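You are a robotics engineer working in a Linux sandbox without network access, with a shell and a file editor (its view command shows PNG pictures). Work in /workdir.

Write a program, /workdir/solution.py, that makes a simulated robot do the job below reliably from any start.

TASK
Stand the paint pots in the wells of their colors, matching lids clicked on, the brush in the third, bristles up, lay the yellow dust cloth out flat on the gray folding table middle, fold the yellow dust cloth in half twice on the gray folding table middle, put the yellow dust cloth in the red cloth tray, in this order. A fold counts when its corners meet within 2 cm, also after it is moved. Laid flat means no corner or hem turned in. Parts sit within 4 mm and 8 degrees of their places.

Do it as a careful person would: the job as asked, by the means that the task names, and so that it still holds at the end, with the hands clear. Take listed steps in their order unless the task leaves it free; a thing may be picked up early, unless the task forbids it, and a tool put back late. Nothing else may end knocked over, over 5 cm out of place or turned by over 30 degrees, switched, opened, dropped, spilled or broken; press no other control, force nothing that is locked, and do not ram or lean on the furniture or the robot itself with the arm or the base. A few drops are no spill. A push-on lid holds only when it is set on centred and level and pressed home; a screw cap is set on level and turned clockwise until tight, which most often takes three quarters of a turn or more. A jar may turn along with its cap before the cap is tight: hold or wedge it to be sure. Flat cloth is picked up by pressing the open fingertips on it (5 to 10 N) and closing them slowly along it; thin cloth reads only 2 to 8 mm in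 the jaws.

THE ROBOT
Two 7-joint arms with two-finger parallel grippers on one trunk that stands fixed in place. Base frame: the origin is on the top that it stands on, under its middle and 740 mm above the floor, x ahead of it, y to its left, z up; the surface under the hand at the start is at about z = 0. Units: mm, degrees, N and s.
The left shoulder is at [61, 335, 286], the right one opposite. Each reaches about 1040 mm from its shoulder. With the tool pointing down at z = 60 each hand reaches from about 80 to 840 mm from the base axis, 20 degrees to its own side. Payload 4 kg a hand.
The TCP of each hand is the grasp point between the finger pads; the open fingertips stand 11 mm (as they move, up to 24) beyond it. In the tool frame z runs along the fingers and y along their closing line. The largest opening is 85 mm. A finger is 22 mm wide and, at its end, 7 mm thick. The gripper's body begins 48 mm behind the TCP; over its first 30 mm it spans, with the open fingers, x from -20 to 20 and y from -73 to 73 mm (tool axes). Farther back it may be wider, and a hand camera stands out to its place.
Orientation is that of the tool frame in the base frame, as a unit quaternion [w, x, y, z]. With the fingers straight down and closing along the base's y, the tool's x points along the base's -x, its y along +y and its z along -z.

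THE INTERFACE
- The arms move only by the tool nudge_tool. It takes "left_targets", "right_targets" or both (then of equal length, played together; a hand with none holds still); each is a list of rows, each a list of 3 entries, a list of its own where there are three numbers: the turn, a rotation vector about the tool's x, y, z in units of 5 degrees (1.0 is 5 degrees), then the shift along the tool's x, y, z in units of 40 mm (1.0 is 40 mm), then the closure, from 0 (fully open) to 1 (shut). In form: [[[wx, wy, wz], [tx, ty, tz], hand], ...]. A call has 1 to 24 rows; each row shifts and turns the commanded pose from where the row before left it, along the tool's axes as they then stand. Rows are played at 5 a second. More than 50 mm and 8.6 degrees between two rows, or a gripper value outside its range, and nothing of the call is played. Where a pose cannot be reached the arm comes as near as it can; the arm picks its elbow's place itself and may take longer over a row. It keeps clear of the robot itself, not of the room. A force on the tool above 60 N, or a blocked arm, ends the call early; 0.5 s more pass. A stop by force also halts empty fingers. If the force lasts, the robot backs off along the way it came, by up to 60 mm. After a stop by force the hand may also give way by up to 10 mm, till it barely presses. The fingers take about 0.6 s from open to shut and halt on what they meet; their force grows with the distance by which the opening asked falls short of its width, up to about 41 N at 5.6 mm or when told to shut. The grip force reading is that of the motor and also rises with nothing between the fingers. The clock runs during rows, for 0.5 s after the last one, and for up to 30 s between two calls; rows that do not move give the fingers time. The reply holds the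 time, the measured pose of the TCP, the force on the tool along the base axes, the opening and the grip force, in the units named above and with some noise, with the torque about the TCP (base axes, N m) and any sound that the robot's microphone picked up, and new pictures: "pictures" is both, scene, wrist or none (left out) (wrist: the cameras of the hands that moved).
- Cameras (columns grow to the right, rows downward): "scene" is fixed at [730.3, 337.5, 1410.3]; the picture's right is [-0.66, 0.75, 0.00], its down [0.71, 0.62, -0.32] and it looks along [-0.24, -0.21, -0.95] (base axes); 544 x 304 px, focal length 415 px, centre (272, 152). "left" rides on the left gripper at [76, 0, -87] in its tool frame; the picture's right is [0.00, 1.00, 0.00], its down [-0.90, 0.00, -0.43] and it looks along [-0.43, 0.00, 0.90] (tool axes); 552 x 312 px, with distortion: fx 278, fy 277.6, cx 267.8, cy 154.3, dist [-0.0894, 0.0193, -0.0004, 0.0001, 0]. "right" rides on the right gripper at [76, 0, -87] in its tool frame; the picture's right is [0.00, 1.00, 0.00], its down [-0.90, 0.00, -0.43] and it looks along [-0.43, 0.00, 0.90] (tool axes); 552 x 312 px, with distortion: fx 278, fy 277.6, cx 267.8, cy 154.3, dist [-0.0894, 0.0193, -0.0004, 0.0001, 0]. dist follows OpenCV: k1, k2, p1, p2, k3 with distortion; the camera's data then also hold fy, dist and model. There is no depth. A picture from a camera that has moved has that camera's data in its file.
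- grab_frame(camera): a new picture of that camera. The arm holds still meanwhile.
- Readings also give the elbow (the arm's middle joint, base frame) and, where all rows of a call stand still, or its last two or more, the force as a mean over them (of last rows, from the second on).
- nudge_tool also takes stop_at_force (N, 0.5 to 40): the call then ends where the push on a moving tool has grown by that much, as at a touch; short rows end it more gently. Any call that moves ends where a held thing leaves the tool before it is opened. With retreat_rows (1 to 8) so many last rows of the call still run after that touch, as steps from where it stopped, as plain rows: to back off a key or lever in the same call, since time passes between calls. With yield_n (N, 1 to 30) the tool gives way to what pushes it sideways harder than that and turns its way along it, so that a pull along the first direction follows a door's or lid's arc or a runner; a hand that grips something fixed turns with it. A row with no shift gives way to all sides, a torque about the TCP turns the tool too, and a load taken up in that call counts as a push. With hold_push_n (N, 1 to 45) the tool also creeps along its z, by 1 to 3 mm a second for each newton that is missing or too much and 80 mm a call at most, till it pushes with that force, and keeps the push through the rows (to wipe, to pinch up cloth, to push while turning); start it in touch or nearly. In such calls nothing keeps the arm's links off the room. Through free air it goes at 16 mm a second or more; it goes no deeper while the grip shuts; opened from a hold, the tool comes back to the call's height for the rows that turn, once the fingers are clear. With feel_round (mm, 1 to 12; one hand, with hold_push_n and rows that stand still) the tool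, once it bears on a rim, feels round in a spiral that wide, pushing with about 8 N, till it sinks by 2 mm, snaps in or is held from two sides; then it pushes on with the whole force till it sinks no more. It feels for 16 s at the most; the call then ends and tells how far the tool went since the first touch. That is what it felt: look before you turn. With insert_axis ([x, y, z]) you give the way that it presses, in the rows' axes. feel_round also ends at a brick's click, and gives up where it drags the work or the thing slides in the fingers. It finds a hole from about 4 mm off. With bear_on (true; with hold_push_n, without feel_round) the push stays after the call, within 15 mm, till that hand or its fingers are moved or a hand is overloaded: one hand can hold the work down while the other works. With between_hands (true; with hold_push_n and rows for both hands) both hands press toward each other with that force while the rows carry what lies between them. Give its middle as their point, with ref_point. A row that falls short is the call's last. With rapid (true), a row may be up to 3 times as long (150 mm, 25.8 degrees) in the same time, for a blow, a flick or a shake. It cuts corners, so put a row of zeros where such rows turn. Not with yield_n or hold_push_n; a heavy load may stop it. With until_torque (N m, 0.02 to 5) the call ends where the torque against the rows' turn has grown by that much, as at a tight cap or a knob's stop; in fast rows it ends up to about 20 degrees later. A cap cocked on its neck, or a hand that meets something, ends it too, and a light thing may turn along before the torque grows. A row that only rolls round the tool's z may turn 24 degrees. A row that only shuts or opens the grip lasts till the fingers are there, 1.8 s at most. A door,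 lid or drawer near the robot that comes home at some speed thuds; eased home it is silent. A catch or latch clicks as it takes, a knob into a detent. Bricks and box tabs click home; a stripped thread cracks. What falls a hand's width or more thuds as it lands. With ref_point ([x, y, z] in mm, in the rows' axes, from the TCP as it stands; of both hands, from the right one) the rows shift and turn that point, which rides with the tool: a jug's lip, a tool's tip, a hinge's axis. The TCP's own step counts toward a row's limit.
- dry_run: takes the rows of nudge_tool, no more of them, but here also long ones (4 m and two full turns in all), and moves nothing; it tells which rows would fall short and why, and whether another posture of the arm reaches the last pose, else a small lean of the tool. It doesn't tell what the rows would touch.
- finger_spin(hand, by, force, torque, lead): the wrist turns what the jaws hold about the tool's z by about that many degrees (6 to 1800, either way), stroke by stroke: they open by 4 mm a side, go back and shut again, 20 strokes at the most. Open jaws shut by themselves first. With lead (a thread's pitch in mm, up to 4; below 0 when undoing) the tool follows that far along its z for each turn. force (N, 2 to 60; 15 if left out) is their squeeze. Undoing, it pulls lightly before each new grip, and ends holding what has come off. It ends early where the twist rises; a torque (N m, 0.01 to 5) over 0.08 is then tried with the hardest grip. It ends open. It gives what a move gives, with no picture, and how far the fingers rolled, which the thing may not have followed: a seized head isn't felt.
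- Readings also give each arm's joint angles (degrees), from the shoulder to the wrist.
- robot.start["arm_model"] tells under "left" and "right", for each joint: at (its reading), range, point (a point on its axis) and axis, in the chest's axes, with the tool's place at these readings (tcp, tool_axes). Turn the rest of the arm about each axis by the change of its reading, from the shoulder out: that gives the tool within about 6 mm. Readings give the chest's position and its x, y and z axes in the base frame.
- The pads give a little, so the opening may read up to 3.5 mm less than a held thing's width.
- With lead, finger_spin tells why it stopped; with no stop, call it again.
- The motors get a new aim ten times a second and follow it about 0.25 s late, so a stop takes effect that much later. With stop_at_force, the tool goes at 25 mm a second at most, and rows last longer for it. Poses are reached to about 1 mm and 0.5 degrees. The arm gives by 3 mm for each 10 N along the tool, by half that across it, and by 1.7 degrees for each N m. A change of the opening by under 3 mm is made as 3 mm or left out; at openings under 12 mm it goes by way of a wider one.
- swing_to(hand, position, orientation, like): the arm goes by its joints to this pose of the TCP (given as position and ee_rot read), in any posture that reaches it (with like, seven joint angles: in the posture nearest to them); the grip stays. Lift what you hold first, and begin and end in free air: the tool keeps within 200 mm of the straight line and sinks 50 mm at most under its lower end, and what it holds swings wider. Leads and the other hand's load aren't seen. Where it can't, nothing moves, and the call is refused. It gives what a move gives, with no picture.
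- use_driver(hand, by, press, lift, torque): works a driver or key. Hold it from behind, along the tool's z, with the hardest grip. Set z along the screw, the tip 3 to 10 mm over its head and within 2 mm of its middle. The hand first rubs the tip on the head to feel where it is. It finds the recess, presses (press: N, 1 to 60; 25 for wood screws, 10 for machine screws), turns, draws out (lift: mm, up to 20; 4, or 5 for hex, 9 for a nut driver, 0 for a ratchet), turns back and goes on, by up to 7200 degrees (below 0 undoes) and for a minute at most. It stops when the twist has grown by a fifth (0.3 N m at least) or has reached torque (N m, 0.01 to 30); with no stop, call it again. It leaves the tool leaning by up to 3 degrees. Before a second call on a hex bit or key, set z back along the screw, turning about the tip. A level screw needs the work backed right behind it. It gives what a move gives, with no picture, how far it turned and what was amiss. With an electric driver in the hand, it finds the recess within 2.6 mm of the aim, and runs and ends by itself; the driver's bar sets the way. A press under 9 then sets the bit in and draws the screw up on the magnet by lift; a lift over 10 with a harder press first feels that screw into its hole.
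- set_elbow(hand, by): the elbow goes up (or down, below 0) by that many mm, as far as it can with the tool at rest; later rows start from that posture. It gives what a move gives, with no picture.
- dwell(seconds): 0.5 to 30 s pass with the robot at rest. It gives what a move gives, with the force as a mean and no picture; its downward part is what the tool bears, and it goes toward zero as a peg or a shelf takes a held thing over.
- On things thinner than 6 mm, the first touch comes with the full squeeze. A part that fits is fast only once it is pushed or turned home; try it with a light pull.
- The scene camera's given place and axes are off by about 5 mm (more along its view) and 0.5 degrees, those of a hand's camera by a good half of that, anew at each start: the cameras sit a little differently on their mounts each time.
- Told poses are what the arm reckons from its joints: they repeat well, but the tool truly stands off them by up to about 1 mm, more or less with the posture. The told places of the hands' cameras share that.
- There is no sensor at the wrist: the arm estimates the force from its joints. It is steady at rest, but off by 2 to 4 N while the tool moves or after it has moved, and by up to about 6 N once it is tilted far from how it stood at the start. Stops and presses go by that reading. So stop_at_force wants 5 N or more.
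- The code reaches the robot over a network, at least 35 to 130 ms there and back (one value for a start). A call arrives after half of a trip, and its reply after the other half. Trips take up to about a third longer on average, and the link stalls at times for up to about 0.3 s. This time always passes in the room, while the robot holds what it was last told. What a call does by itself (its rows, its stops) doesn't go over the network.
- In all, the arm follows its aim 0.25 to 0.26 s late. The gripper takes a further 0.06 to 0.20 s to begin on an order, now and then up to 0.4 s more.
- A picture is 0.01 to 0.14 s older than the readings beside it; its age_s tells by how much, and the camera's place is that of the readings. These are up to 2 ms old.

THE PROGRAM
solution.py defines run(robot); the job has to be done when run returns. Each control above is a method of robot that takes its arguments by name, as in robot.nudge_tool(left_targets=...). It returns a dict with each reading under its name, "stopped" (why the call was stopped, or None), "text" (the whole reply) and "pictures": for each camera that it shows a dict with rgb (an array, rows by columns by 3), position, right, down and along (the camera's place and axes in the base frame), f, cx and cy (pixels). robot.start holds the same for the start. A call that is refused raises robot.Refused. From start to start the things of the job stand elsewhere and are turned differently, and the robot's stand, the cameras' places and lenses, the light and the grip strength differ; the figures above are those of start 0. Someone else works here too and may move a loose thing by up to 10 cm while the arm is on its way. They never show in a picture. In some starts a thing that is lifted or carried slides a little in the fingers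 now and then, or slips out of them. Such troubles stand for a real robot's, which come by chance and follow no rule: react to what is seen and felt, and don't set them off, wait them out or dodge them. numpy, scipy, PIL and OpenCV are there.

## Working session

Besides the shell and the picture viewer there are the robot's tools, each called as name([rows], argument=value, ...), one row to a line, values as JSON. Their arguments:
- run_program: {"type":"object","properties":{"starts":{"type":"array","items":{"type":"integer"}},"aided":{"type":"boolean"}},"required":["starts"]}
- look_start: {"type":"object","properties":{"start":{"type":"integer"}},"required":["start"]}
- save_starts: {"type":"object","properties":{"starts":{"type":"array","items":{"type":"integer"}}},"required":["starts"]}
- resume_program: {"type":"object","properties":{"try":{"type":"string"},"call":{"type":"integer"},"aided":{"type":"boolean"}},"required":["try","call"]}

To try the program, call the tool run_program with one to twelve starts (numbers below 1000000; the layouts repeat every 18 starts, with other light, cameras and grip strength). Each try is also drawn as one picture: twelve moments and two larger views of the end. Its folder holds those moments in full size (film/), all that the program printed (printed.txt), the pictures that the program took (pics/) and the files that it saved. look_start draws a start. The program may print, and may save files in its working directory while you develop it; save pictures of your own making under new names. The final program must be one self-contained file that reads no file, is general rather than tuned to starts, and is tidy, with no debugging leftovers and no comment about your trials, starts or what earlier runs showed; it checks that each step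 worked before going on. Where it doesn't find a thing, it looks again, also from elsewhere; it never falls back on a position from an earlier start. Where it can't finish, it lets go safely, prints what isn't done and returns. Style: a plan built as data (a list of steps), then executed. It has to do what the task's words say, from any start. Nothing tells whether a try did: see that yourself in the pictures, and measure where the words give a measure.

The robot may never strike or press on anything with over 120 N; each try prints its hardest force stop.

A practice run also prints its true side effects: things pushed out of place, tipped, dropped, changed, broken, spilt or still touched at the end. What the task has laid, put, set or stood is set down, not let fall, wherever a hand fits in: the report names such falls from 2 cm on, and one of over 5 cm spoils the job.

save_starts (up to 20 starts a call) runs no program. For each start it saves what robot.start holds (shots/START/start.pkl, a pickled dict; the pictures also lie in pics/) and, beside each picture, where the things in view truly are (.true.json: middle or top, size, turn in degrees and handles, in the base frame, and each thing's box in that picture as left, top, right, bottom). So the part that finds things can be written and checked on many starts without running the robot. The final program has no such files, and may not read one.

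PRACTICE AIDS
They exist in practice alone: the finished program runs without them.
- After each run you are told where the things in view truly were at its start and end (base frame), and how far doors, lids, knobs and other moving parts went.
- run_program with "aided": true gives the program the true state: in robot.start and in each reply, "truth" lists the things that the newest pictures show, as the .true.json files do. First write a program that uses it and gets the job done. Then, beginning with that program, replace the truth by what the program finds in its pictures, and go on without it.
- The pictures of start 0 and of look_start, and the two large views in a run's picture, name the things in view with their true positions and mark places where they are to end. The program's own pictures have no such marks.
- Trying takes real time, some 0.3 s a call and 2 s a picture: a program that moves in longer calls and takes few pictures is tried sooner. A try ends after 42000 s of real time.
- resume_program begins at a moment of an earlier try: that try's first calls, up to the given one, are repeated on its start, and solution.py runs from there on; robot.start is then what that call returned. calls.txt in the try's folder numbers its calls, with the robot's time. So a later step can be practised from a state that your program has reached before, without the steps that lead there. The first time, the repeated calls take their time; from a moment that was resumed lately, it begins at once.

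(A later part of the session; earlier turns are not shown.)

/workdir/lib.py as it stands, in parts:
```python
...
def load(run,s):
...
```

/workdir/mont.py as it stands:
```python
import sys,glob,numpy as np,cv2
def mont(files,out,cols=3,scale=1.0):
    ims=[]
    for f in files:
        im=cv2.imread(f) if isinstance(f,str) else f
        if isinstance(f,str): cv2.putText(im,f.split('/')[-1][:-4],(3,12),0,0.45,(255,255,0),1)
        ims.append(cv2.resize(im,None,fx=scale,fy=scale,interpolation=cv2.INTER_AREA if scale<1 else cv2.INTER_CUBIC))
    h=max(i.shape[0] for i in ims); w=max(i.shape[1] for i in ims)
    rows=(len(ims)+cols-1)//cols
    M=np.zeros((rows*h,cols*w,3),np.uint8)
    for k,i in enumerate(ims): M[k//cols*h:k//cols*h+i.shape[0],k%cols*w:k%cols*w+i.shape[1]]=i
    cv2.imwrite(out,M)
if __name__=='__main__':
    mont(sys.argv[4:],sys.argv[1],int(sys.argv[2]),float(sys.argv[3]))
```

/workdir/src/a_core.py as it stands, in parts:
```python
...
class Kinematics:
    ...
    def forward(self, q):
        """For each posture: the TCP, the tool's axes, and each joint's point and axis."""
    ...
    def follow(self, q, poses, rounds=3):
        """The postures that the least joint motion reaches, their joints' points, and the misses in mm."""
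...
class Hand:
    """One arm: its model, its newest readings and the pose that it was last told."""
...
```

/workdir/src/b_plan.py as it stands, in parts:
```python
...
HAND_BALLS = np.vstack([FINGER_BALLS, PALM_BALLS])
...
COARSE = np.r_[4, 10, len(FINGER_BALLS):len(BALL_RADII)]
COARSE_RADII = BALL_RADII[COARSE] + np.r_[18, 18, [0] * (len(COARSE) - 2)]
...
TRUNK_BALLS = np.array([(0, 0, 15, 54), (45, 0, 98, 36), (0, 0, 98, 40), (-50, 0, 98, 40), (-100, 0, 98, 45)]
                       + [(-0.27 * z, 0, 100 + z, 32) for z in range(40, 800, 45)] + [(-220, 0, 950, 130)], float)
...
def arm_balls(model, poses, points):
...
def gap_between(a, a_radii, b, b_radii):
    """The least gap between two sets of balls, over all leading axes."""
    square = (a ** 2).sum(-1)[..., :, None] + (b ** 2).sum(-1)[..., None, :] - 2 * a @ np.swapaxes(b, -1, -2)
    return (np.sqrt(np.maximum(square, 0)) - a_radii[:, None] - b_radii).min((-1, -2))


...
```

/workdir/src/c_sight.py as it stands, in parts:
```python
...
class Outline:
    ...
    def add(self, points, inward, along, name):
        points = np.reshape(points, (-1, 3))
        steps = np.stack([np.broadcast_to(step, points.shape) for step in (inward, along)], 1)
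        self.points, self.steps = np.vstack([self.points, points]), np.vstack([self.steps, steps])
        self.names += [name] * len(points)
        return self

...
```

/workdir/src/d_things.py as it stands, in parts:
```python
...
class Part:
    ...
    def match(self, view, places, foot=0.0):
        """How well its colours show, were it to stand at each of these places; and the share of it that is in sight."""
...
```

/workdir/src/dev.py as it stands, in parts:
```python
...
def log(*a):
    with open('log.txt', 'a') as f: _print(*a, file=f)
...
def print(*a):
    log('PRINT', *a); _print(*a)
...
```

```bash
cd /workdir; echo ====47; grep -n -B16 -A5 "passed its limit at 72" runs/023_start47/log.txt | cut -c1-230; echo =====43;  grep -n -B12 -A3 "hand on something outside" runs/023_start43/log.txt | cut -c1-230 | head -18; echo ====40;  grep -n -B12 -A3 "forearm on" runs/023_start40/log.txt | cut -c1-230 | head -16; echo ===28; grep -n -B12 -A3 "forearm on" runs/022_start28/log.txt | cut -c1-230 | head -16; echo ===77; grep -n -B20 -A3 "forearm on" runs/025_start77/log.txt | cut -c1-230 | head -26
```

```text
====47
246-     r 382.3 -45.8 151.0 -14.8 0.3 0.2 43.7 | err -0.6 0.1 -0.7 0.0 | F 1.9 -1.0 -1.0 | q 44 26 4 104 -3 50 -54
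247-[209.2] go<travel<see rows 8 real 4  
248-     r 419.1 -350.5 260.7 4.8 0.1 0.1 43.7 | err -0.9 -0.5 0.7 -0.2 | F -0.6 0.2 -2.2 | q 6 10 11 105 -2 66 11
249-[210.1] travel<look<see rows 1 real 2  
250-     l 130.3 21.9 151.7 -14.7 -4.2 0.5 44.5 | err 0.8 0.3 0.0 -0.1 | F -0.9 0.8 -2.5 | q 103 17 37 123 -19 47 -39
251-[212.2] go<travel<look rows 6 real 4  
252-     l 182.8 150.4 367.2 -15.1 23.9 -7.5 85.1 | err 1.7 1.2 -1.6 -0.1 | F -0.9 0.7 -1.3 | q 117 -26 13 119 31 86 -92
253-[213.0] look<see<g rows 1 real 2  
254-     l 182.8 150.3 367.1 -14.9 24.1 -6.9 85.1 | err 0.0 -0.1 -0.1 0.1 | F -0.9 0.8 -1.3 | q 117 -26 13 118 31 87 -92
255-SHOT 21 look<see<g CLOTH [[467, 240, 1], [205, 319, 1], [116, -4, 2], [383, -80, 1]] open 1.0 top 8.0
256-[214.3] go<travel<look rows 2 real 2  
257-     l 174.6 150.0 418.5 -15.2 24.7 -6.3 85.1 | err -0.6 -1.0 -0.3 -0.2 | F -0.4 2.0 -0.3 | q 118 -24 11 109 30 96 -90
258-[215.1] look<see<g rows 1 real 1  
259-     l 174.5 149.9 418.0 -15.2 24.8 -6.2 85.1 | err -0.7 -1.1 -0.8 -0.2 | F -0.4 2.1 -0.3 | q 118 -24 11 109 30 96 -90
260-SHOT 22 look<see<g CLOTH [[467, 240, 1], [205, 319, 1], [116, -4, 2], [383, -80, 1]] open 1.0 top 8.0
261-EV 215 see [333,277,333,272] worst 5 | n22 open 1.0 top 8 z [1,1,2,1] 03:331 12:335 01:274 23:278
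262:[229.5] go<draw_near<travel rows 20 real 25  stopped in row 20 (right hand): the force on the tool passed its limit at 72 N (the readings are from after th
263-     l 332.4 130.8 235.0 -19.4 7.6 -8.6 57.7 | err -7.7 25.2 2.0 -3.6 | F -0.3 2.0 0.7 | q 90 0 58 122 -5 47 -9
264-     r 205.2 89.4 179.6 -25.7 -6.6 14.8 46.8 | err 31.6 -65.4 25.5 -9.5 | F -0.5 0.7 5.1 | q 90 23 38 111 -38 48 -56
265-[237.2] SWING real 10 
266-     l 410.6 450.2 260.0 4.9 0.2 0.1 57.7 | err 0.6 0.2 0.0 -0.1 | F -0.6 -2.0 -1.0 | q -17 11 2 103 0 66 15
267-[238.0] swing<_swung<swing_round rows 1 real 1  
=====43
110-     r 375.3 22.7 48.5 -0.1 -23.9 -20.5 0.0 | err -0.7 -0.6 0.0 -0.1 | F -0.8 -1.3 -0.3 | q 56 63 23 62 -20 91 -34
111-SHOT 11 glide CLOTH [[144, 322, 1], [128, 209, 1], [165, 33, 1], [205, 145, 1]] open 0.28 top 50.0
112-EV 101 glide [3.2, 0.0] | n11 open 0.28 top 50 z [1,1,1,1] 03:187 12:180 01:114 23:119 02:290 13:100
113-[106.1] play_out<_outed<set_down rows 7 real 34  
114-     l 176.1 15.5 34.9 -90.2 -5.7 1.3 3.6 | err 0.7 -2.2 5.1 -0.2 | F -0.8 -2.6 12.9 | q 106 48 61 125 -62 52 86
115-     r 370.1 16.4 30.5 -0.0 -6.6 4.1 0.0 | err 0.8 -0.9 0.4 -0.0 | F -0.3 -1.8 -0.2 | q 55 44 19 101 -31 43 -17
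116-[107.2] set_down<spread<lay_flat rows 3 real 8 {'hold_push_n': 7} 
117-     l 176.0 16.7 35.6 -90.2 -5.5 1.5 3.2 | err 0.3 1.1 4.5 0.0 | F -0.9 -0.7 4.8 | q 106 48 61 126 -61 52 86
118-     r 368.7 16.9 25.2 0.0 -6.6 3.9 0.0 | err -0.6 -0.4 -4.9 -0.0 | F -1.6 -4.8 7.3 | q 55 45 19 101 -31 42 -17
119-[109.2] slide_jaws<set_down<spread rows 7 real 9 {'hold_push_n': 7} 
120-     l 176.5 -22.0 24.5 -89.9 -5.4 1.5 44.0 | err 0.6 0.3 -8.3 0.2 | F -0.2 0.4 4.5 | q 106 51 58 119 -62 54 80
121-     r 368.2 -17.9 22.0 0.2 -6.4 4.6 42.4 | err -0.2 4.0 0.3 0.2 | F -2.7 1.6 8.4 | q 51 43 17 107 -32 38 -12
122:[109.8] play_out<_outed<set_down rows 4 real 1  stopped in row 1 (left hand): the arm was blocked (hand on something outside); the commanded pose is now the m
123-     l 176.3 -22.1 24.6 -89.9 -5.3 1.4 43.5 | err -0.1 -0.1 -98.6 -0.0 | F -0.9 -0.1 0.9 | q 106 51 58 119 -62 54 81
124-     r 368.4 -17.4 22.7 0.2 -6.4 4.7 41.6 | err 0.5 0.3 -97.0 0.0 | F -1.7 -0.5 1.9 | q 51 43 17 107 -32 38 -12
125:PRINT lay the cloth out flat: the way is barred: stopped in row 1 (left hand): the arm was blocked (hand on something outside); the commanded pose is now the measured one
126-[111.5] clear_away<execute<run rows 6 real 3  
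127-     l 176.4 -21.7 151.3 -89.9 -5.3 1.3 43.5 | err 0.1 0.4 -0.4 0.0 | F -0.7 -1.3 -1.1 | q 115 38 72 113 -43 67 66
====40
92-     l 151.3 117.3 362.9 -207.5 1.2 0.1 2.7 | err 0.1 -0.8 -0.1 0.1 | F 0.5 0.6 -0.7 | q 53 -12 -11 106 -1 85 144
93-     r 310.2 79.1 362.2 -9.4 -1.4 0.7 2.7 | err -0.5 0.1 -0.8 0.1 | F 0.1 0.3 -0.4 | q 70 24 21 67 -10 91 -60
94-[82.2] play_out<_outed<hang rows 4 real 9  
95-     l 149.6 117.8 362.9 -207.5 1.4 -0.4 2.7 | err 0.3 -0.8 -0.1 0.1 | F -0.5 0.6 -1.2 | q 53 -12 -12 106 -1 84 144
96-     r 312.6 78.2 361.9 -9.3 -1.4 0.7 2.7 | err -0.1 -0.4 -1.1 0.2 | F -0.6 -0.6 0.4 | q 70 24 21 67 -10 91 -60
97-[83.6] play_out<_outed<hang rows 4 real 9  
98-     l 147.8 118.9 362.7 -207.5 1.4 -0.4 2.7 | err 0.5 -0.2 -0.3 0.1 | F 0.3 0.1 -0.9 | q 53 -12 -12 106 -1 85 143
99-     r 314.2 77.6 362.6 -9.4 -1.4 0.7 2.7 | err -0.4 -0.5 -0.4 0.1 | F -1.1 1.2 0.1 | q 69 24 21 67 -10 91 -60
100-EV taut 171 0.8
101-[86.7] play_out<_outed<glide rows 13 real 22  
102-     l 85.1 202.4 335.8 -150.2 3.4 10.8 2.7 | err 0.1 -0.0 0.3 -0.2 | F 0.7 0.3 -1.2 | q 41 -21 -29 115 -2 92 83
103-     r 234.0 287.5 335.3 29.9 -0.2 10.6 2.7 | err -0.6 -0.4 -0.3 -0.1 | F -0.4 -0.3 0.8 | q 76 41 10 43 -10 87 -40
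104:[93.4] play_out<_outed<glide rows 19 real 48  stopped in row 17 (left hand): the arm was blocked (forearm on the robot's body); the commanded pose is now th
105-     l 225.0 -35.3 86.2 -149.6 11.9 -18.4 2.7 | err -18.4 31.0 36.8 0.4 | F -0.4 1.0 -1.2 | q -67 -43 -110 133 -90 39 171
106-     r 373.7 52.5 82.5 30.1 11.3 -22.9 2.7 | err -18.7 32.3 33.3 0.1 | F -0.7 1.7 3.7 | q 74 50 20 80 7 66 -33
107-     TEXT ['the left forearm leant on something, up to 42 N', 'hardest press of base, trunk or arm so far: 32 N']
===28
532-     r 243.1 -150.9 327.2 29.9 0.0 -0.1 2.8 | err -0.0 0.2 1.2 -0.1 | F 4.0 3.3 0.2 | q 75 -9 26 110 4 78 -20
533-[439.0] play_out<_outed<glide rows 18 real 53  
534-     l 318.1 247.2 51.1 30.1 -14.1 24.4 3.9 | err -0.4 2.9 1.9 0.1 | F -4.7 -4.1 2.3 | q 34 39 3 117 14 50 -73
535-     r 94.3 115.5 51.1 29.7 -16.3 20.3 2.8 | err 2.4 1.0 1.5 -0.3 | F 7.0 4.4 0.9 | q 62 37 -11 123 -69 16 25
536-SHOT 57 glide CLOTH [[317, 268, 21], [72, 132, 21], [301, 44, 3], [308, 266, 16]] open 0.43 top 45.0
537-EV 439 glide [3.9, 2.8] | n57 open 0.43 top 45 z [21,21,3,16] 03:10
538-[441.4] play_out<_outed<set_down rows 7 real 30  
539-     l 315.9 250.6 30.0 30.1 -6.0 2.9 3.9 | err -1.4 1.1 0.1 0.1 | F -7.2 -5.1 4.4 | q 14 32 -6 133 10 22 -59
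540-     r 86.8 119.8 28.9 30.0 -0.2 -0.4 2.8 | err -0.3 0.4 -0.2 0.0 | F 6.6 4.6 0.6 | q 109 46 35 106 -38 42 -22
541-[442.6] set_down<spread<lay_flat rows 3 real 15 {'hold_push_n': 7} 
542-     l 316.1 250.6 29.1 30.1 -6.0 2.8 3.9 | err 0.2 0.0 -0.9 0.0 | F -6.8 -5.5 6.1 | q 14 33 -6 133 10 21 -59
543-     r 87.0 120.1 25.8 30.1 -0.3 -0.2 2.8 | err -0.1 0.7 -3.3 0.1 | F 5.8 4.0 6.3 | q 109 46 35 106 -39 41 -22
544:[443.9] slide_jaws<set_down<spread rows 7 real 13 {'hold_push_n': 7} stopped in row 4 (right hand): the arm was blocked (forearm on the robot's body); the commanded pose is now th
545-     l 310.8 266.2 28.0 30.2 -5.7 3.0 36.4 | err 14.4 -18.3 1.9 0.1 | F 1.5 1.0 1.0 | q 12 32 -5 135 11 19 -57
546-     r 76.2 132.9 28.9 29.8 -0.7 -0.1 36.1 | err 8.7 -21.0 6.4 -0.3 | F -0.7 -0.9 -0.9 | q 110 46 35 104 -39 43 -24
547-     TEXT ['the right forearm leant on something, up to 65 N', 'hardest press of base, trunk or arm so far: 64 N']
===77
536-     r 427.9 -32.4 353.0 17.7 3.8 2.9 2.4 | err -0.4 -0.1 0.1 0.1 | F -0.1 -1.6 1.2 | T 0.24 -0.06 -0.03 | q 53 19 21 76 -7 81 -15
537-[405.6] play_out<_outed<hang rows 4 real 23  
538-     l 186.3 -112.1 351.9 -160.8 14.5 -3.0 2.8 | err 1.8 -0.5 -0.3 0.1 | F 4.9 0.5 1.5 | T -0.42 0.30 0.02 | q 71 17 -17 80 19 80 71
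539-     r 428.6 -31.8 353.2 17.7 3.8 2.9 2.4 | err -1.6 -0.2 0.3 0.1 | F -1.7 -1.8 0.8 | T 0.19 -0.17 -0.04 | q 53 19 21 76 -7 82 -15
540-EV taut 255 3.5
541-[409.2] play_out<_outed<glide rows 15 real 42  
542-     l 32.4 170.7 326.8 -150.2 -1.4 3.1 2.8 | err -0.8 0.3 0.8 -0.2 | F 5.1 2.2 0.2 | T -0.17 0.07 0.04 | q 74 -19 -14 117 -6 85 64
543-     r 250.7 293.7 324.8 30.2 1.4 12.3 2.4 | err -2.2 -0.2 -0.6 0.2 | F -3.0 -3.1 1.4 | T 0.12 -0.27 0.06 | q 76 41 12 46 -11 82 -37
544-[415.9] play_out<_outed<glide rows 18 real 73  
545-     l 177.9 -81.0 61.0 -149.9 16.9 -17.6 2.8 | err -4.8 13.6 11.7 0.1 | F 4.5 2.0 0.4 | T -0.23 0.02 0.12 | q -61 -44 -126 129 -92 21 158
546-     r 405.5 37.6 46.9 29.9 16.4 -33.0 2.4 | err 0.7 -0.8 -0.3 -0.1 | F -4.2 -0.9 2.1 | T 0.09 -0.02 -0.15 | q 75 60 23 73 11 70 -35
547-SHOT 54 glide CLOTH [[284, 272, 1], [43, 139, 1], [181, -108, 34], [430, 15, 22]] open 0.88 top 53.0
548-EV 416 glide [2.8, 2.4] | n54 open 0.88 top 53 z [1,1,34,22] 03:296 12:285 01:275 23:278
549-[416.7] play_out<_outed<set_down rows 9 real 12  
550-     l 177.1 -80.5 61.0 -149.9 16.9 -17.6 2.8 | err -9.8 19.2 31.3 0.1 | F 4.6 2.0 0.3 | T -0.15 -0.10 0.14 | q -61 -44 -126 129 -92 21 158
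551-     r 404.0 38.2 40.9 29.7 16.4 -32.1 2.4 | err -4.2 8.5 11.4 -0.3 | F -4.0 -3.2 2.0 | T 0.27 0.10 -0.16 | q 75 60 23 74 11 68 -36
552-[417.9] set_down<lay<spread rows 3 real 14 {'hold_push_n': 7} 
553-     l 177.0 -84.5 58.1 -149.7 16.6 -18.1 2.8 | err -0.1 -4.0 -2.9 0.1 | F 6.2 2.4 -0.2 | T -0.25 -0.07 -0.02 | q -61 -44 -126 129 -95 22 160
554-     r 405.4 35.0 36.1 29.6 16.2 -32.1 2.4 | err 1.4 -3.2 -4.8 -0.1 | F -5.7 -2.0 2.1 | T 0.15 -0.02 -0.13 | q 75 60 23 75 11 68 -36
555-     TEXT ['the left forearm leant on something, up to 41 N', 'hardest press of base, trunk or arm so far: 40 N']
556:[418.8] slide_jaws<set_down<lay rows 7 real 8 {'hold_push_n': 7} stopped in row 2 (left hand): the arm was blocked (forearm on the robot's body); the commanded pose is now the
557-     l 177.8 -82.8 57.5 -149.4 16.7 -17.8 19.6 | err -18.7 35.5 0.8 0.3 | F 0.1 -0.8 -0.3 | T -0.16 -0.03 0.06 | q -61 -44 -125 129 -94 21 159
558-     r 408.3 35.2 36.3 29.9 17.0 -31.7 20.3 | err -16.6 34.0 1.6 0.3 | F -0.6 -0.5 0.0 | T 0.08 0.29 -0.00 | q 75 60 23 76 11 67 -36
559-     TEXT ['the left forearm leant on something, up to 62 N', 'hardest press of base, trunk or arm so far: 62 N']
```

```bash
cd /workdir; sed -n 1,6p runs/025_start77/calls.txt | cut -c1-400; wc runs/025_start77/calls.txt; cat lib.py; cat fake.py | head -120; cat t_fake.py
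```

```text
1 1.9 s set_elbow
2 7.3 s nudge_tool
3 8.1 s nudge_tool
4 8.2 s grab_frame
5 10.7 s nudge_tool
6 12.2 s nudge_tool
  479  1916 10797 runs/025_start77/calls.txt
import glob,pickle,numpy as np,cv2
from mont import mont
exec(''.join(open(f).read() for f in sorted(glob.glob('/workdir/src/[a-z]_*.py'))))
np.set_printoptions(precision=2,suppress=True,linewidth=200)
STARTS=(12,28,48,46,84,64,120,138,156,174,192,210)
def shots(run,s): return pickle.load(open(f'/workdir/runs/{run}_start{s}/shots.pkl','rb'))
def gray_of(S):
    sh=S[0]; v=View(sh['pic'],85,np.zeros(6),np.ones(3)); g,_,ok=v.plan(0,(500,340),140,5); return np.median(sample(v.rgb,v.pixels(np.dstack([g,0*g[...,0]])))[ok],0)
def view_of(sh,gray,mount=np.zeros(6)): return View(sh['pic'],sh['opening'][sh['camera']],mount,gray)
def canvas(v,k=2,gain=110): return cv2.resize(np.clip(v.light[...,::-1]*gain,0,255).astype('u1'),None,fx=k,fy=k,interpolation=cv2.INTER_CUBIC)
def dots(im,px,col=(255,0,0),k=2,r=1):
    for p in np.reshape(px,(-1,2)): cv2.circle(im,tuple(np.round(((p+.5)*k-.5)*16).astype(int).tolist()),r*16,col,-1,cv2.LINE_AA,4)
def all_parts(): return [Pot('green paint pot','green'),Pot('cream paint pot','cream'),Lid('green pot lid','green'),Lid('cream pot lid','cream'),Brush('stubby touch-up brush','handle')]
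def layout(n):
    import json; T={}
    for f in glob.glob(f'/workdir/shots/{n%18}/**/*.true.json',recursive=True):
        d=json.load(open(f)); d=d if isinstance(d,list) else d.get('things',d)
        for t in d: T[t['name']]=t
    return T
def sheet_img(sh,label='',half=230,res=1.15,C=None,extra=None):
    c=sh.centre; g=np.arange(-half,half,res); X,Y=np.meshgrid(c[0]-g,c[1]-g,indexing='ij'); v=sh.view
    im=np.clip(sample(v.light,v.pixels(np.dstack([X,Y,0*X+2])))[...,::-1]*140,0,255).astype('u1').copy()
    to=lambda p:(int(round((c[1]-p[1]+half)/res)),int(round((c[0]-p[0]+half)/res)))
    for p in sh.outline[::5]: cv2.circle(im,to(p),0,(0,0,255),-1)
    for k,p in enumerate(C if C is not None else []): cv2.circle(im,to(p),2,(255,0,0),-1); cv2.putText(im,str(k),to(np.array(p[:2])+(-12,0)),0,.4,(255,255,255))
    cv2.putText(im,label,(3,12),0,.45,(255,255,0),1)
    return im,to
def load(run,s):
    out=[]
    with open(f'/workdir/runs/{run}_start{s}/shots.pk','rb') as f:
        while True:
            try: out.append(pickle.load(f))
            except EOFError: break
    for sh in out:
        if sh['gray'] is None and len(out)>1: sh['gray']=out[1]['gray']
    return out
def seen(sh): return View(sh['pic'],sh['opening'][sh['camera']],sh['mount'],sh['gray'])
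def starts_of(run): return sorted(int(d.split('start')[1]) for d in glob.glob(f'/workdir/runs/{run}_start*') if d.split('start')[1].isdigit())
"""A kinematic stand-in for the robot, to check plans offline."""
import pickle,numpy as np
from scipy.spatial.transform import Rotation
class Fake:
    class Refused(Exception): pass
    def __init__(s,n,M,truth=None):
        import glob,json
        s.start=pickle.load(open(f'/workdir/shots/{n%18}/start.pkl','rb')); s.M=M
        T={}
        for f in glob.glob(f'/workdir/shots/{n%18}/**/*.true.json',recursive=True):
            d=json.load(open(f)); d=d if isinstance(d,list) else d.get('things',d)
            for t in d: T[t['name']]=t
        s.T=T; s.start['truth']=list(T.values()); s.r=dict(s.start); s.r['text']=''; s.r['stopped']=None; s.r['clock']=0.
        s.h={k:M['Hand'](k,s.start) for k in('left','right')}
        s.st={k:[h.pose[:3].copy(),M['axes_of'](h.pose),h.joints.copy(),85.] for k,h in s.h.items()}
    def out(s):
        for k,(p,R,q,w) in s.st.items():
            t,A,_,_=s.h[k].model.forward(q[None]); x,y,z,ww=Rotation.from_matrix(A[0]).as_quat()
            s.r.update({k+'_position':t[0],k+'_ee_rot':[ww,x,y,z],k+'_joint angles':np.degrees(q),k+'_gripper_width':max(w,3.)})
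        return dict(s.r)
    def nudge_tool(s,left_targets=None,right_targets=None,**o):
        for k,rows in(('left',left_targets),('right',right_targets)):
            if rows is None: continue
            assert 1<=len(rows)<=24
            p,R,q,w=s.st[k]
            for a,t,c in rows:
                assert np.linalg.norm(a)*5<=8.6 and np.linalg.norm(t)*40<=50,(a,t)
                p=p+R@np.array(t)*40; R=R@Rotation.from_rotvec(np.array(a)*5,degrees=True).as_matrix(); w=85*(1-c)
                q=s.h[k].model.follow(q[None],s.M['pose_of'](p,R,0,w)[None],12)[0][0]
            s.st[k]=[p,R,q,w]
        s.r['clock']+=len(left_targets or right_targets)*.2+.6
        return s.out()
    def _up(s,k):
        p,R,q,w=s.st[k]; s.h[k].read(s.out()); s.st[k][2]=s.h[k].model.upright(s.h[k].pose[None])[0]
    def set_elbow(s,hand,by): s._up(hand); s.r['clock']+=2; return s.out()
    def swing_to(s,hand,position,orientation,like):
        w,x,y,z=orientation; s.st[hand][:3]=np.array(position),Rotation.from_quat([x,y,z,w]).as_matrix(),np.radians(like); s.r['clock']+=6; return s.out()
    def grab_frame(s,camera): return dict(pictures=s.start['pictures'],truth=list(s.T.values()),text='')
import sys,os,time,pickle
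os.environ['OMP_NUM_THREADS']='1'
import lib,numpy as np,cv2
from fake import Fake
src=open('solution.py').read()
HV={}
for L,items in pickle.load(open('heaps.pk','rb')).items():
    v=lib.View.__new__(lib.View); v.__dict__=items[0][1]; HV[L]=v
for n in map(int,sys.argv[1:]):
    M={}; exec(src,M); globals().update({k:v for k,v in M.items() if k in 'Body Scene ClothWork ClothHandler rectangle spun Trouble table_top Sheet Corner bearing unit tip_of apart'.split()})
    r=Fake(n,M); b=Body(r); sc=Scene(b); T=r.T; hc=np.array(T['pot holder']['centre'][:2]); sc.middle=hc-(400,34); b.table=table_top(sc.middle[1]+450)
    sc.holder.xy=hc; sc.tray.xy=np.array(T['red cloth tray']['centre'][:2]); sc.tray.yaw=T['red cloth tray']['yaw']; sc.tray.find=lambda *a:True
    for p in sc.parts.values(): p.xy=sc.holder.well(p.colour); p.foot=47 if 'lid' in p.name else 5
    st=dict(poly=None,lays=0,t=time.time()); hv=HV.get(n%18); C=np.array(T['yellow dust cloth']['own_corners'])[:,:2]; LAYS=int(os.environ.get('LAYS',1))
    if hv is None: st['poly']=C
    class V:
        def plan(s,z,centre,reach,step):
            if st['poly'] is None: return hv.plan(z,centre,reach,step)
            line=np.arange(-reach,reach+.5); g=np.stack(np.meshgrid(centre[0]+line,centre[1]+line,indexing='ij'),-1); m=np.zeros(g.shape[:2],'u1')
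            cv2.fillPoly(m,[np.round(st['poly']-g[0,0])[:,::-1].astype('i4')],1)
            return g,(m[...,None]*np.array([0,.24,-1.3])).astype('f4'),np.ones(m.shape,bool)
    sc.shoot=V
    W=ClothWork(sc); H=W.handler; glide,drag,pinch,tf=H.glide,H.drag,H.pinch,W.tray_flight; out=[]
    def _glide(p):
        glide(p); Q=p.shape; h=p.hold
        if h.body is None: st['poly']=rectangle(Q.mean(0),p.course,h.length+4,h.width)
        elif len(h.grips)==2:
            w=272 if h.width<300 else 332; P=rectangle(Q.mean(0),p.course,604-w,w); st['lays']+=1
            if st['lays']<LAYS or h.span<235: P=np.vstack([P[0]+(P[3]-P[0])*.1,P[0]+(P[1]-P[0])*.15,P[1:]])
            st['poly']=P
        else: st['poly']=np.array([(Q[0]+Q[1])/2,Q[0]*.4+Q[3]*.6,(Q[2]+Q[3])/2,Q[1]*.6+Q[2]*.4])
    def _pinch(p,force):
        hold=p.hold; k='fold' if hold.body is None else f'{len(hold.grips)}c s{hold.span:.0f}'
        at=''.join(f' {np.argmin(d)}@{d.min():.0f}' for g in hold.grips for d in [np.linalg.norm(C-g.xy,axis=1)]) if st['poly'] is None else ''
        out.append(f"{k}{at}: {p.cost:.0f} at {p.shape.mean(0).round().astype(int)} c{p.course:.0f} o{H.outside(p.shape):.2f} {time.time()-st['t']:.0f}s"); st['t']=time.time()
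        pinch(p,force); return np.array([5.,5.])
    W.wings=lambda fl: np.full((2,2,2),115.)
    def _drag(c,g): drag(c,g); st['poly']=g
    def _tf():
        k,o=tf(); st['poly']=rectangle(sc.tray.xy,sc.tray.yaw,168,139); out.append(f'tray:{b.rate({b.left:k[None]})[0]:.0f}'); return k,o
    H.glide,H.pinch,H.drag,W.tray_flight=_glide,_pinch,_drag,_tf
    sw=r.swing_to
    def _sw(**k):
        f=sys._getframe(2); names=[]; g=f.f_locals.get('goals'); hs=f.f_locals['self'].hands
        while f and len(names)<5: names.append(f.f_code.co_name); f=f.f_back
        out.append('SWING'+(f"\n {k['hand']} {names[2:]} from {[(h.aim[:6].round().astype(int).tolist(),np.degrees(h.joints).round().astype(int).tolist()) for h in hs]} to {[(h.side,p[:6].round().astype(int).tolist()) for h,p in g.items()]}\n" if os.environ.get('V') else '')); return sw(**k)
    r.swing_to=_sw; pat=H.pat
    def _pat(*a):
        t=r.r['clock']; pat(*a)
        if t==r.r['clock']: out.append('NOPAT')
        elif len(a[0]) not in (10,6,3): out.append('split')
    H.pat=_pat
    try:
        for f in (W.lay_flat,W.fold_once,W.press_crease,W.fold_again,W.stow): f()
    except M['Trouble'] as t: out.append(f'TROUBLE {t}')
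    print(n,'' if hv else '(true)',sc.middle.astype(int),round(r.r['clock']),'s |',' | '.join(out),flush=True)
```

```bash
cd /workdir; cat > t_swivel.py <<'E'
import lib,re,glob,pickle,sys
from lib import *
def swivel(P):
    s,e,w=P[...,1,:],P[...,3,:],P[...,5,:]; a=(w-s)/np.linalg.norm(w-s,axis=-1,keepdims=True)
    side=np.cross([0,0,1.],a); side/=np.linalg.norm(side,axis=-1,keepdims=True); up=np.cross(a,side)
    return np.degrees(np.arctan2(((e-s)*side).sum(-1),((e-s)*up).sum(-1)))
rows=[]
for d in sorted(glob.glob('runs/02[235]_start*')):
    n=int(d.split('start')[1].split('_')[0]); st=pickle.load(open(f'shots/{n%18}/start.pkl','rb')); H={k[0]:Hand(k,st) for k in('left','right')}
    prev={}; head=''
    for l in open(d+'/log.txt'):
        if l.startswith('['): head=l
        m=re.search(r'ELBOW\s+(.*)',l)
        if m:
            for side,q in re.findall(r'(left|right) \[[^]]*\] -> \[([^]]*)\]',l):
                if side[0] in prev: prev[side[0]]=(prev[side[0]][0],np.radians([float(x) for x in q.replace('-',' -').split()]))
        m=re.match(r'\s+([lr]) (.*?) \| err (.*?) \|.*\| q (.*)',l)
        if not m: continue
        k=m.group(1); p=np.array(m.group(2).split(),float); q=np.radians(np.array(m.group(4).split(),float)); h=H[k]
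        P=h.model.forward(q[None])[2]; B=arm_balls(h.model,p[None],P); nb=len(HAND_BALLS)
        gap=gap_between(B[:,COARSE],COARSE_RADII,TRUNK_BALLS[:,:3],TRUNK_BALLS[:,3])[0]
        pred=None
        if k in prev and re.search('glide|set_down|hang|go<',head) and 'play_out' in head:
            p0,q0=prev[k]; qq=q0[None]; N=int(re.search(r'rows (\d+)',head).group(1))
            for i in range(1,N+1): qq,PP,_=h.model.follow(qq,(p0+(p-p0)*i/N)[None],6)
            pred=(swivel(h.model.forward(q0[None])[2])[0],swivel(PP)[0])
        rows.append((d[5:],head.split('rows')[0],k,p,np.degrees(q),gap,swivel(P)[0],pred,'leant' in head or 'forearm' in head)); prev[k]=(p,q)
pickle.dump(rows,open('/tmp/sw.pk','wb'))
E
time python3 t_swivel.py; cat > /tmp/a.py <<'E'
import pickle,numpy as np
np.set_printoptions(precision=0,suppress=True,linewidth=200)
R=pickle.load(open('/tmp/sw.pk','rb')); print(len(R))
seen=set()
for r in sorted(R,key=lambda r:r[5]):
    key=(r[0],r[2],int(float(r[1][1:].split(']')[0])//25))
    if key in seen: continue
    seen.add(key); print(r[0],r[1][:40],r[2],r[3][:6],r[4],'gap %.0f sw %.0f'%(r[5],r[6]),r[7] and np.array(r[7]))
    if len(seen)>22: break
for name in('glide','set_down','hang'):
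    E=np.array([(r[6]-r[7][1],r[6]-r[7][0],r[6]) for r in R if r[7] and name in r[1]]); print(name,len(E),'pred err pct',np.percentile(abs(E[:,0]),(50,90,99,100)),'drift',np.percentile(abs(E[:,1]),(50,90,99,100)),'abs',np.percentile(abs(E[:,2]),(50,90,99,100)))
E
python3 /tmp/a.py
```

```text
11800
025_start54 [273.3] slide_jaws<set_down<lay  l [ 41. 107.  25. -45. -10.  14.] [110.  40.  37. 135. -48.  40.  13.] gap -1 sw -22 None
025_start77 [418.8] slide_jaws<set_down<lay  l [ 178.  -83.   58. -149.   17.  -18.] [ -61.  -44. -125.  129.  -94.   21.  159.] gap 0 sw -35 None
025_start78 [586.5] go<travel<look  l [176.  85. 248.  45.  18.  18.] [145.  49. 106. 114. -22.  78. -75.] gap 4 sw -66 None
022_start20 [192.1] play_out<_outed<touch_down  r [146.  38.  26. 128.   0.   0.] [ 74.  37.  -3. 120.   5.  24.  47.] gap 7 sw -3 None
022_start53 [202.3] play_out<_outed<touch_down  r [137.  24.  26. 139.  -3.   2.] [ 70.  36.  -7. 124.   2.  19.  62.] gap 8 sw -5 None
025_start67 [572.9] play_out<_outed<press  r [120.  76.  26. -29.  -3.   2.] [  68.   40.  -14.  114.   12.   26. -120.] gap 8 sw -10 None
023_start40 [93.4] play_out<_outed<glide  l [ 225.  -35.   86. -150.   12.  -18.] [ -67.  -43. -110.  133.  -90.   39.  171.] gap 8 sw -42 [-23.  -5.]
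022_start35 [194.1] play_out<_outed<touch_down  r [137.  26.  25. 140.  -3.   3.] [ 63.  37. -16. 124.  19.  20.  46.] gap 9 sw -10 None
022_start38 [521.3] play_out<_outed<touch_down  r [ 99.  98.  25. -35.   3.  -2.] [  77.   42.  -14.  107.   22.   36. -142.] gap 9 sw -10 None
022_start45 [181.7] play_out<_outed<touch_down  l [125.  -7.  26. -39.  -0.   0.] [ 74.  35.  -7. 126.  11.  20. -52.] gap 9 sw 5 None
025_start67 [575.0] press<pinch<g  r [121.  78.  24. -29.  -3.   2.] [  69.   40.  -14.  114.   12.   26. -120.] gap 9 sw -10 None
022_start50 [369.8] play_out<_outed<touch_down  r [109.  66.  25.   0.   0.   0.] [ 84.  38.   2. 116.  -2.  26. -80.] gap 9 sw 0 None
022_start28 [505.9] slide_jaws<set_down<spread  r [ 80. 145.  29.  29.  -0.   1.] [109.  47.  34. 102. -38.  43. -26.] gap 9 sw 24 None
022_start45 [435.4] touch_down<pinch<g  r [129. -63.  25.  81.   0.  -0.] [ 64.  33. -15. 138.  38.  13. -33.] gap 10 sw -9 None
025_start69 [355.4] press<pinch<g  l [119.  31.  22.  45.  -0.  -0.] [  82.   33.    6.  133.  -14.   14. -109.] gap 10 sw -2 None
025_start81 [180.3] play_out<_outed<press  l [125.  -8.  26. -38.  -0.  -0.] [ 73.  35.  -8. 126.  13.  20. -53.] gap 10 sw 5 None
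022_start38 [184.9] play_out<_outed<touch_down  r [148.  43.  26. 129.  -0.   0.] [ 73.  37.  -4. 119.   6.  24.  46.] gap 10 sw -3 None
022_start63 [179.4] touch_down<pinch<g  l [125.  -9.  24. -38.   0.  -0.] [ 74.  35.  -7. 126.  12.  20. -53.] gap 10 sw 5 None
022_start63 [345.2] play_out<_outed<touch_down  r [146.  38.  27.  70.   4.   9.] [ 74.  34.  -5. 129.  33.   8. -41.] gap 10 sw -4 None
022_start35 [201.3] slide_jaws<pinch<g  r [136.  26.  26. 140.  -3.   2.] [ 63.  37. -16. 124.  19.  20.  46.] gap 10 sw -10 None
022_start28 [443.9] slide_jaws<set_down<spread  r [ 76. 133.  29.  30.  -1.  -0.] [110.  46.  35. 104. -39.  43. -24.] gap 10 sw 24 None
023_start49 [170.2] press<pinch<g  l [66. 85. 24. 46.  2.  3.] [  99.   32.   10.  141.  -15.   11. -121.] gap 11 sw -4 None
025_start65 [289.6] play_out<_outed<press  r [106.  84.  26. 171.  -4.   1.] [ 72.  40. -12. 112.   7.  29.  84.] gap 11 sw -9 None
glide 748 pred err pct [ 1.  8. 46. 82.] drift [  9.  26.  77. 110.] abs [10. 25. 54. 91.]
set_down 556 pred err pct [ 0.  2. 17. 54.] drift [ 3. 26. 51. 56.] abs [11. 26. 35. 43.]
hang 1598 pred err pct [ 0.  0.  2. 24.] drift [ 0.  2. 14. 38.] abs [ 3. 10. 19. 26.]
real	0m18.827s
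user	0m18.650s
sys	0m0.172s
```

```bash
cd /workdir; cp -r src old/src_025; cat /tmp/ed.py; grep -n "Rehearsal\|raise_elbows\|leaving\|\.joints" src/[a-z]_*.py | grep -v "^src/b_plan"; sed -n 110,376p src/e_parts.py
```

```text
def sub(p,old,new):
    s=open(p).read(); assert s.count(old)==1,(p,s.count(old),old[:70]); open(p,'w').write(s.replace(old,new))
def cut(p,a,b,new):
    s=open(p).read(); assert s.count(a)==1,(p,s.count(a),a); i=s.index(a); j=s.index(b,i) if b else len(s); open(p,'w').write(s[:i]+new+s[j:])
src/a_core.py:197:        self.joints = np.radians(get("joint angles"))
src/a_core.py:200:        rolled = self.joints.copy()
src/a_core.py:204:            self.joints[6] + self.joints[4] * math.cos(self.joints[5]))
src/e_parts.py:180:            costs.append(Rehearsal(hand, ways, [self.body.table] + self.others(part), steps=1).cost.reshape(len(leans), -1))
src/e_parts.py:255:        cost = Rehearsal(self.hand, ways, [self.body.table, *others], True, leaving=True).cost + extra \
src/g_cloth.py:108:            trials = [Rehearsal(hand, ways, body.blocks(), steps=1) for hand, (ways, _) in zip(hands, options)]
        self.mark_heap(views)

    def calibrate(self):
        """Learns how the camera sits from pictures of the holder from four sides."""
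        views = []
        for yaw, height, tilt in ((-100, 250, 20), (-10, 240, 25), (80, 250, 20), (10, 250, 5)):
            views.append(self.look(self.holder.xy, height, yaw, tilt))
            self.holder.find(views[-1])
        mount, miss = self.holder.calibrate(views)
        if miss < 1.5:
            self.mount = mount
            views[-1].mount(mount)
            self.holder.find(views[-1])
        return miss < 1.5

    def seek(self, part):
        """Looks for a loose part: where it was last known, and then all over the table."""
        views, was = [], part.xy
        for spot in (((was, 330),) if was is not None else ()) + SURVEY + FURTHER:
            views.append(self.look(*spot))
            if apart(views[-1].place, self.holder.xy) < 160:
                self.follow_holder(views[-1])
            loose = [other for other in self.parts.values() if other not in self.seated
                     and (other is part or other.xy is not None and apart(other.xy, views[-1].place) < 200)]
            for foot in (0.0, self.holder.TOP):
                near, reach = (self.holder.xy, 100) if foot else (views[-1].place, 400)
                if part in self.assign([part] if foot else loose, views[-1:], near, reach, foot):
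                    return
        raise Trouble(f"the {part.name} was not found")


# ---------------------------------------------------------------- handling pots, lids and the brush

class PartHandler:
    """The left hand's work with things that stand."""

    def __init__(self, scene):
        self.scene, self.body, self.hand = scene, scene.body, scene.hand
        self.grasp = None                                   # the held part's foot and axis, in the tool's axes

    @staticmethod
    def held_at(part, xy, foot, yaw, lean, room=0.0):
        """The hand's pose when the part stands so in its fingers, which are open by some room."""
        p = tip_pose(xy, foot + part.GRIP + 11 * math.sin(math.radians(abs(lean))), yaw, heading(yaw) * lean, part.WIDTH)
        return moved(p, heading(yaw) * math.tan(math.radians(lean)) * min(12.0, (part.HEIGHT - part.GRIP) / 2),
                     opening=min(FULL_OPEN, part.WIDTH + room))

    def seat(self, part):
        """Where a part belongs: the place, the height of the rim that it has to pass, and that of its underside."""
        holder = self.scene.holder
        if isinstance(part, Lid):
            return self.pot_of(part).xy, holder.FLOOR + Pot.HEIGHT, holder.FLOOR + Pot.HEIGHT - Lid.DEPTH
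        return holder.well(part.colour), holder.TOP, holder.FLOOR

    def pot_of(self, lid):
        return self.scene.parts[f"{lid.colour} pot"]

    def others(self, part):
        return self.scene.blocks([part, self.pot_of(part)] if isinstance(part, Lid) else [part])

    def holds(self, part):
        """The cheapest way to hold a part from where it stands to its seat: two headings and a lean."""
        hand, leans, row = self.hand, (0, -7, 7, -14, 14, -22, 22, -30, 30), self.scene.holder.yaw
        goal, _, floor = self.seat(part)
        picks = hand.outward(part.xy) + np.arange(-135, 136, 15)
        places = np.array([yaw + turn for yaw in hand.yaws(goal, row) for turn in (0, -20, 20)])
        costs = []
        for xy, foot, yaws, room, back in ((part.xy, part.foot, picks, 26, 0), (goal, floor, places, 14, 45)):
            lows = [self.held_at(part, xy, foot, yaw, lean, room) for lean in leans for yaw in yaws]
            ways = [[moved(low, -heading(low[3]) * back, 110 - back), moved(low, dz=25), low] for low in lows]
            costs.append(Rehearsal(hand, ways, [self.body.table] + self.others(part), steps=1).cost.reshape(len(leans), -1))
        total = costs[0][:, :, None] + costs[1][:, None] + (np.array(leans)[:, None, None] / 7) ** 2 \
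            + ((picks[:, None] - places) / 120) ** 2 + ((picks[:, None] - hand.aim[3]) / 150) ** 2 \
            + (wrap(places - row) / 25) ** 2
        lean, pick, place = np.unravel_index(np.argmin(total), total.shape)
        if total.min() >= FORBIDDEN:
            raise Trouble(f"no way to hold the {part.name}")
        return picks[pick], places[place], leans[lean]

    def still_there(self, part, within):
        """Measures a part that stands under the hand; tells whether it was near where it was thought to be."""
        view, was = self.scene.shoot(), part.xy
        place, share = part.fit(view, part.place)
        if share < 0.55 and self.scene.assign([part], [view], was, 140, part.foot):
            place, share = part.fit(view, part.place)
        if share < 0.45:
            raise Trouble(f"the {part.name} is not where it was")
        part.xy = place[:2]
        return apart(part.xy, was) < within

    def pick(self, part):
        """Closes the fingers on a part; gives the heading with which to set it down."""
        body, hand = self.body, self.hand
        for _ in range(4):
            yaw, end_yaw, lean = self.holds(part)

            def low(room=26):
                return self.held_at(part, part.xy, part.foot, yaw, lean, room)

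            body.travel({hand: moved(low(FULL_OPEN), dz=max(105, part.HEIGHT + 35) - part.GRIP)})
            if not self.still_there(part, 12):
                continue
            body.play(Path(hand).to(moved(low(), dz=part.HEIGHT - part.GRIP + 14)).wait(1))
            if not self.still_there(part, 8):
                continue
            body.play(Path(hand).to(moved(low(), dz=part.HEIGHT - part.GRIP + 6)))
            if body.play(Path(hand).to(low(), speed=25), stop_at_force=12) or not self.still_there(part, 3):
                body.play(Path(hand).up(part.HEIGHT + 20, speed=120))
                continue
            body.play(Path(hand).grip(part.WIDTH - part.SQUEEZE, 2).wait(2))
            if abs(hand.opening - part.WIDTH) > 3:
                raise Trouble(f"the fingers missed the {part.name}")
            self.note_grasp(part.place)
            return end_yaw
        raise Trouble(f"the {part.name} could not be reached")

    def note_grasp(self, place):
        upward = Rotation.from_rotvec(place[3:], degrees=True).apply((0, 0, 1))
        self.grasp = np.array([place[:3] - self.hand.pose[:3], upward]) @ axes_of(self.hand.pose)

    def held_place(self):
        foot, upward = self.grasp @ axes_of(self.hand.pose).T
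        tilt = unit(np.cross((0, 0, 1), upward)) * math.degrees(math.acos(min(1.0, upward[2])))
        return np.r_[self.hand.pose[:3] + foot, tilt]

    def upright_at(self, xy, foot, yaw):
        """The pose with this heading in which the held part stands upright at a place."""
        axes = Rotation.from_rotvec(-self.held_place()[3:], degrees=True).as_matrix() @ axes_of(self.hand.pose)
        turn = yaw - pose_of(np.zeros(3), axes, yaw, 0)[3]
        axes = Rotation.from_rotvec((0, 0, turn), degrees=True).as_matrix() @ axes
        return pose_of(np.r_[xy, foot] - axes @ self.grasp[0], axes, yaw, self.hand.aim[6])

    def carry(self, part, hover, foot):
        """Takes the held part, low and round the other things, to a pose in which its underside is this high."""
        start, ways, extra = self.hand.aim, [], []
        side, lifted = np.r_[unit(across(hover - start)), np.zeros(5)], self.held_place()[2] + 20
        for low, bow in itertools.product((24, 52, 88, 124), (0, -50, 50, -100, 100, -160, 160)):
            keys = start + np.outer([0, 0, 0.35, 0.7, 1, 1], hover - start) + np.outer([0, 0, bow, bow, 0, 0], side)
            keys[1:5, 2] = hover[2] - foot + np.maximum(low, [lifted, lifted, foot, foot])
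            ways.append(keys), extra.append(low / 30 + abs(bow) / 80)
        ways, others = np.array(ways), np.array(self.scene.blocks([part]))
        steps = ways[:, 1:-1, None] + np.diff(ways[:, 1:], axis=1)[:, :, None] * np.linspace(0, 1, 9)[:, None]
        steps = steps.reshape(len(ways), -1, 7)
        above = steps[..., 2:3] - hover[2] + foot - others[:, 5]
        room = np.maximum(plan_gap(steps, others) - part.WIDTH / 2, above * 0.7)
        cost = Rehearsal(self.hand, ways, [self.body.table, *others], True, leaving=True).cost + extra \
            + 3 * squeeze(room.min((1, 2)), 6, 20)
        way = ways[np.argmin(cost) if cost.min() < FORBIDDEN else -7]
        self.move(part, Path(self.hand).to(way[1], speed=90).through([way[2:]], 130).wait(1))

    def move(self, part, path):
        if self.body.play(path) or self.hand.opening < part.WIDTH - 3:
            part.xy, part.foot = self.hand.pose[:2], 0.0
            raise Trouble(f"the {part.name} slipped from the fingers")

    def sight(self, part):
        """Measures, in one picture, how the part lies in the fingers and where its seat is; tells whether the seat showed."""
        scene, axes = self.scene, axes_of(self.hand.pose)
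        view, was = scene.shoot(), self.held_place()
        slides = [np.r_[axes[:, i] * size, 0, 0, 0] for i, size in enumerate((4, 0.3, 4))]
        place, share = part.fit(view, was, np.array(slides[::2] + [slides[1], np.r_[0, 0, 0, axes[:, 1] * 2]]), search=(3, 5.4))
        if share > 0.45:
            change = place - was
            change[3:] *= np.linalg.norm(change[3:]) > 2.5
            self.note_grasp(was + change * (0.5 if np.linalg.norm(change) < 2 else 1))
        seen = scene.follow_holder(view)
        if isinstance(part, Lid):
            pot = self.pot_of(part)
            place, share = pot.fit(view, pot.place, hidden=scene.holder.TOP - scene.holder.FLOOR)
            seen = share > 0.5
            pot.xy = place[:2] if seen else pot.xy
        return seen

    def insert(self, part, yaw):
        """Lowers the held part onto its seat, looking anew each time that it stops on the rim."""
        body, hand = self.body, self.hand
        for offset in ((0, 0), (0, 0), (0, 0), (1.2, 0), (-1.2, 0), (0, 1.2), (0, -1.2)):
            goal, rim, floor = self.seat(part)
            self.carry(part, self.upright_at(goal - heading(yaw) * (part.WIDTH / 2 + 20), rim + 30, yaw), rim + 30)
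            if not self.sight(part):
                self.move(part, Path(hand).up(130).wait(1))
                self.sight(part)
                continue
            if apart(goal, self.seat(part)[0]) > 10:
                continue
            goal = self.seat(part)[0] + offset
            self.move(part, Path(hand).to(self.upright_at(goal, rim + 22, yaw), speed=110)
                      .to(self.upright_at(goal, rim + 5, yaw), speed=70).wait(1))
            body.heard = ""
            for _ in range(2):
                body.play(Path(hand).to(self.upright_at(goal, floor - 4, yaw), speed=20), stop_at_force=6)
                body.play(Path(hand).wait(1))
                if self.held_place()[2] < floor + (rim - floor) * 0.55 or "snap" in body.heard:
                    return
                if self.held_place()[2] < rim + 1.5:
                    break
            self.move(part, Path(hand).up(14, speed=70))
        raise Trouble(f"the {part.name} does not go into its place")

    def release(self, part):
        self.body.play(Path(self.hand).grip(part.WIDTH + 14, 2).wait(1))
        self.body.play(Path(self.hand).up(max(60, part.HEIGHT - part.GRIP + 20), speed=120).wait(1))
        self.grasp = None

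    def click_home(self, lid):
        """Presses on the middle of a lid, harder and harder, till it snaps."""
        body, hand = self.body, self.hand
        top = tip_pose(lid.xy, lid.foot + lid.HEIGHT + 7, hand.aim[3], hand.aim[4:6])
        body.play(Path(hand).grip(0, 2).to(top, speed=120))
        body.play(Path(hand).up(-14, speed=20), stop_at_force=8)
        for force in (20, 33, 45):
            if "snap" not in body.heard:
                body.play(Path(hand).wait(8), hold_push_n=force)
        if "snap" not in body.heard:
            body.play(Path(hand).up(-2.5, rows=4).wait(2))
        body.play(Path(hand).up(20, speed=50).up(45).grip(lid.WIDTH + 14, 2))
        return "snap" in body.heard

    def sits(self, part):
        """Whether a picture shows the part on its seat."""
        view = self.scene.shoot()
        place, share = part.fit(view, part.place, hidden=self.scene.holder.TOP - part.foot)
        self.scene.follow_holder(view)
        return share > 0.4 and apart(place, self.scene.holder.well(part.colour)) < 3.5

    def put_down(self, part):
        """Stands a part that is still held on a free spot of the table."""
        spots = self.scene.holder.xy + np.mgrid[-200:61:20, 100:301:20].reshape(2, -1).T
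        spot = spots[np.argmax(np.minimum(plan_gap(spots, np.array(self.scene.blocks([part]))).min(1), 80))]
        self.carry(part, self.upright_at(spot, 30, self.hand.aim[3]), 30)
        self.body.play(Path(self.hand).up(-45, speed=25), stop_at_force=6)
        part.xy, part.foot = spot, 0.0

    def fit_in(self, name):
        """Takes a part to its seat; raises Trouble where several tries have failed."""
        scene, hand, part = self.scene, self.hand, self.scene.parts[name]
        if isinstance(part, Lid) and self.pot_of(part) not in scene.seated:
            raise Trouble("its pot is not in the well")
        for attempt in range(5):
            try:
                if attempt or part.xy is None:
                    self.recover(part)
                self.insert(part, self.pick(part))
                part.xy, _, part.foot = self.seat(part)
                self.release(part)
                if isinstance(part, Lid) and "snap" not in self.body.heard and not self.click_home(part):
                    raise Trouble("the lid did not click")
                if not self.sits(part):
                    raise Trouble(f"the {name} does not sit in its place")
                scene.seated.append(part)
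                return
            except Trouble as trouble:
                print(f"{name}: {trouble}")
                if self.grasp is not None and hand.opening > part.WIDTH - 2.5:
                    with contextlib.suppress(Trouble):
                        self.put_down(part)
                self.release(part)
        raise Trouble("all tries failed")

    def recover(self, part):
        """Finds a part again, on its seat or elsewhere."""
        if part.xy is not None and part.foot > 1:
            view = self.scene.look(part.xy, 240)
            self.scene.follow_holder(view)
            if part.fit(view, part.place, hidden=self.scene.holder.TOP - part.foot)[1] > 0.55:
                return
        self.scene.seek(part)
```

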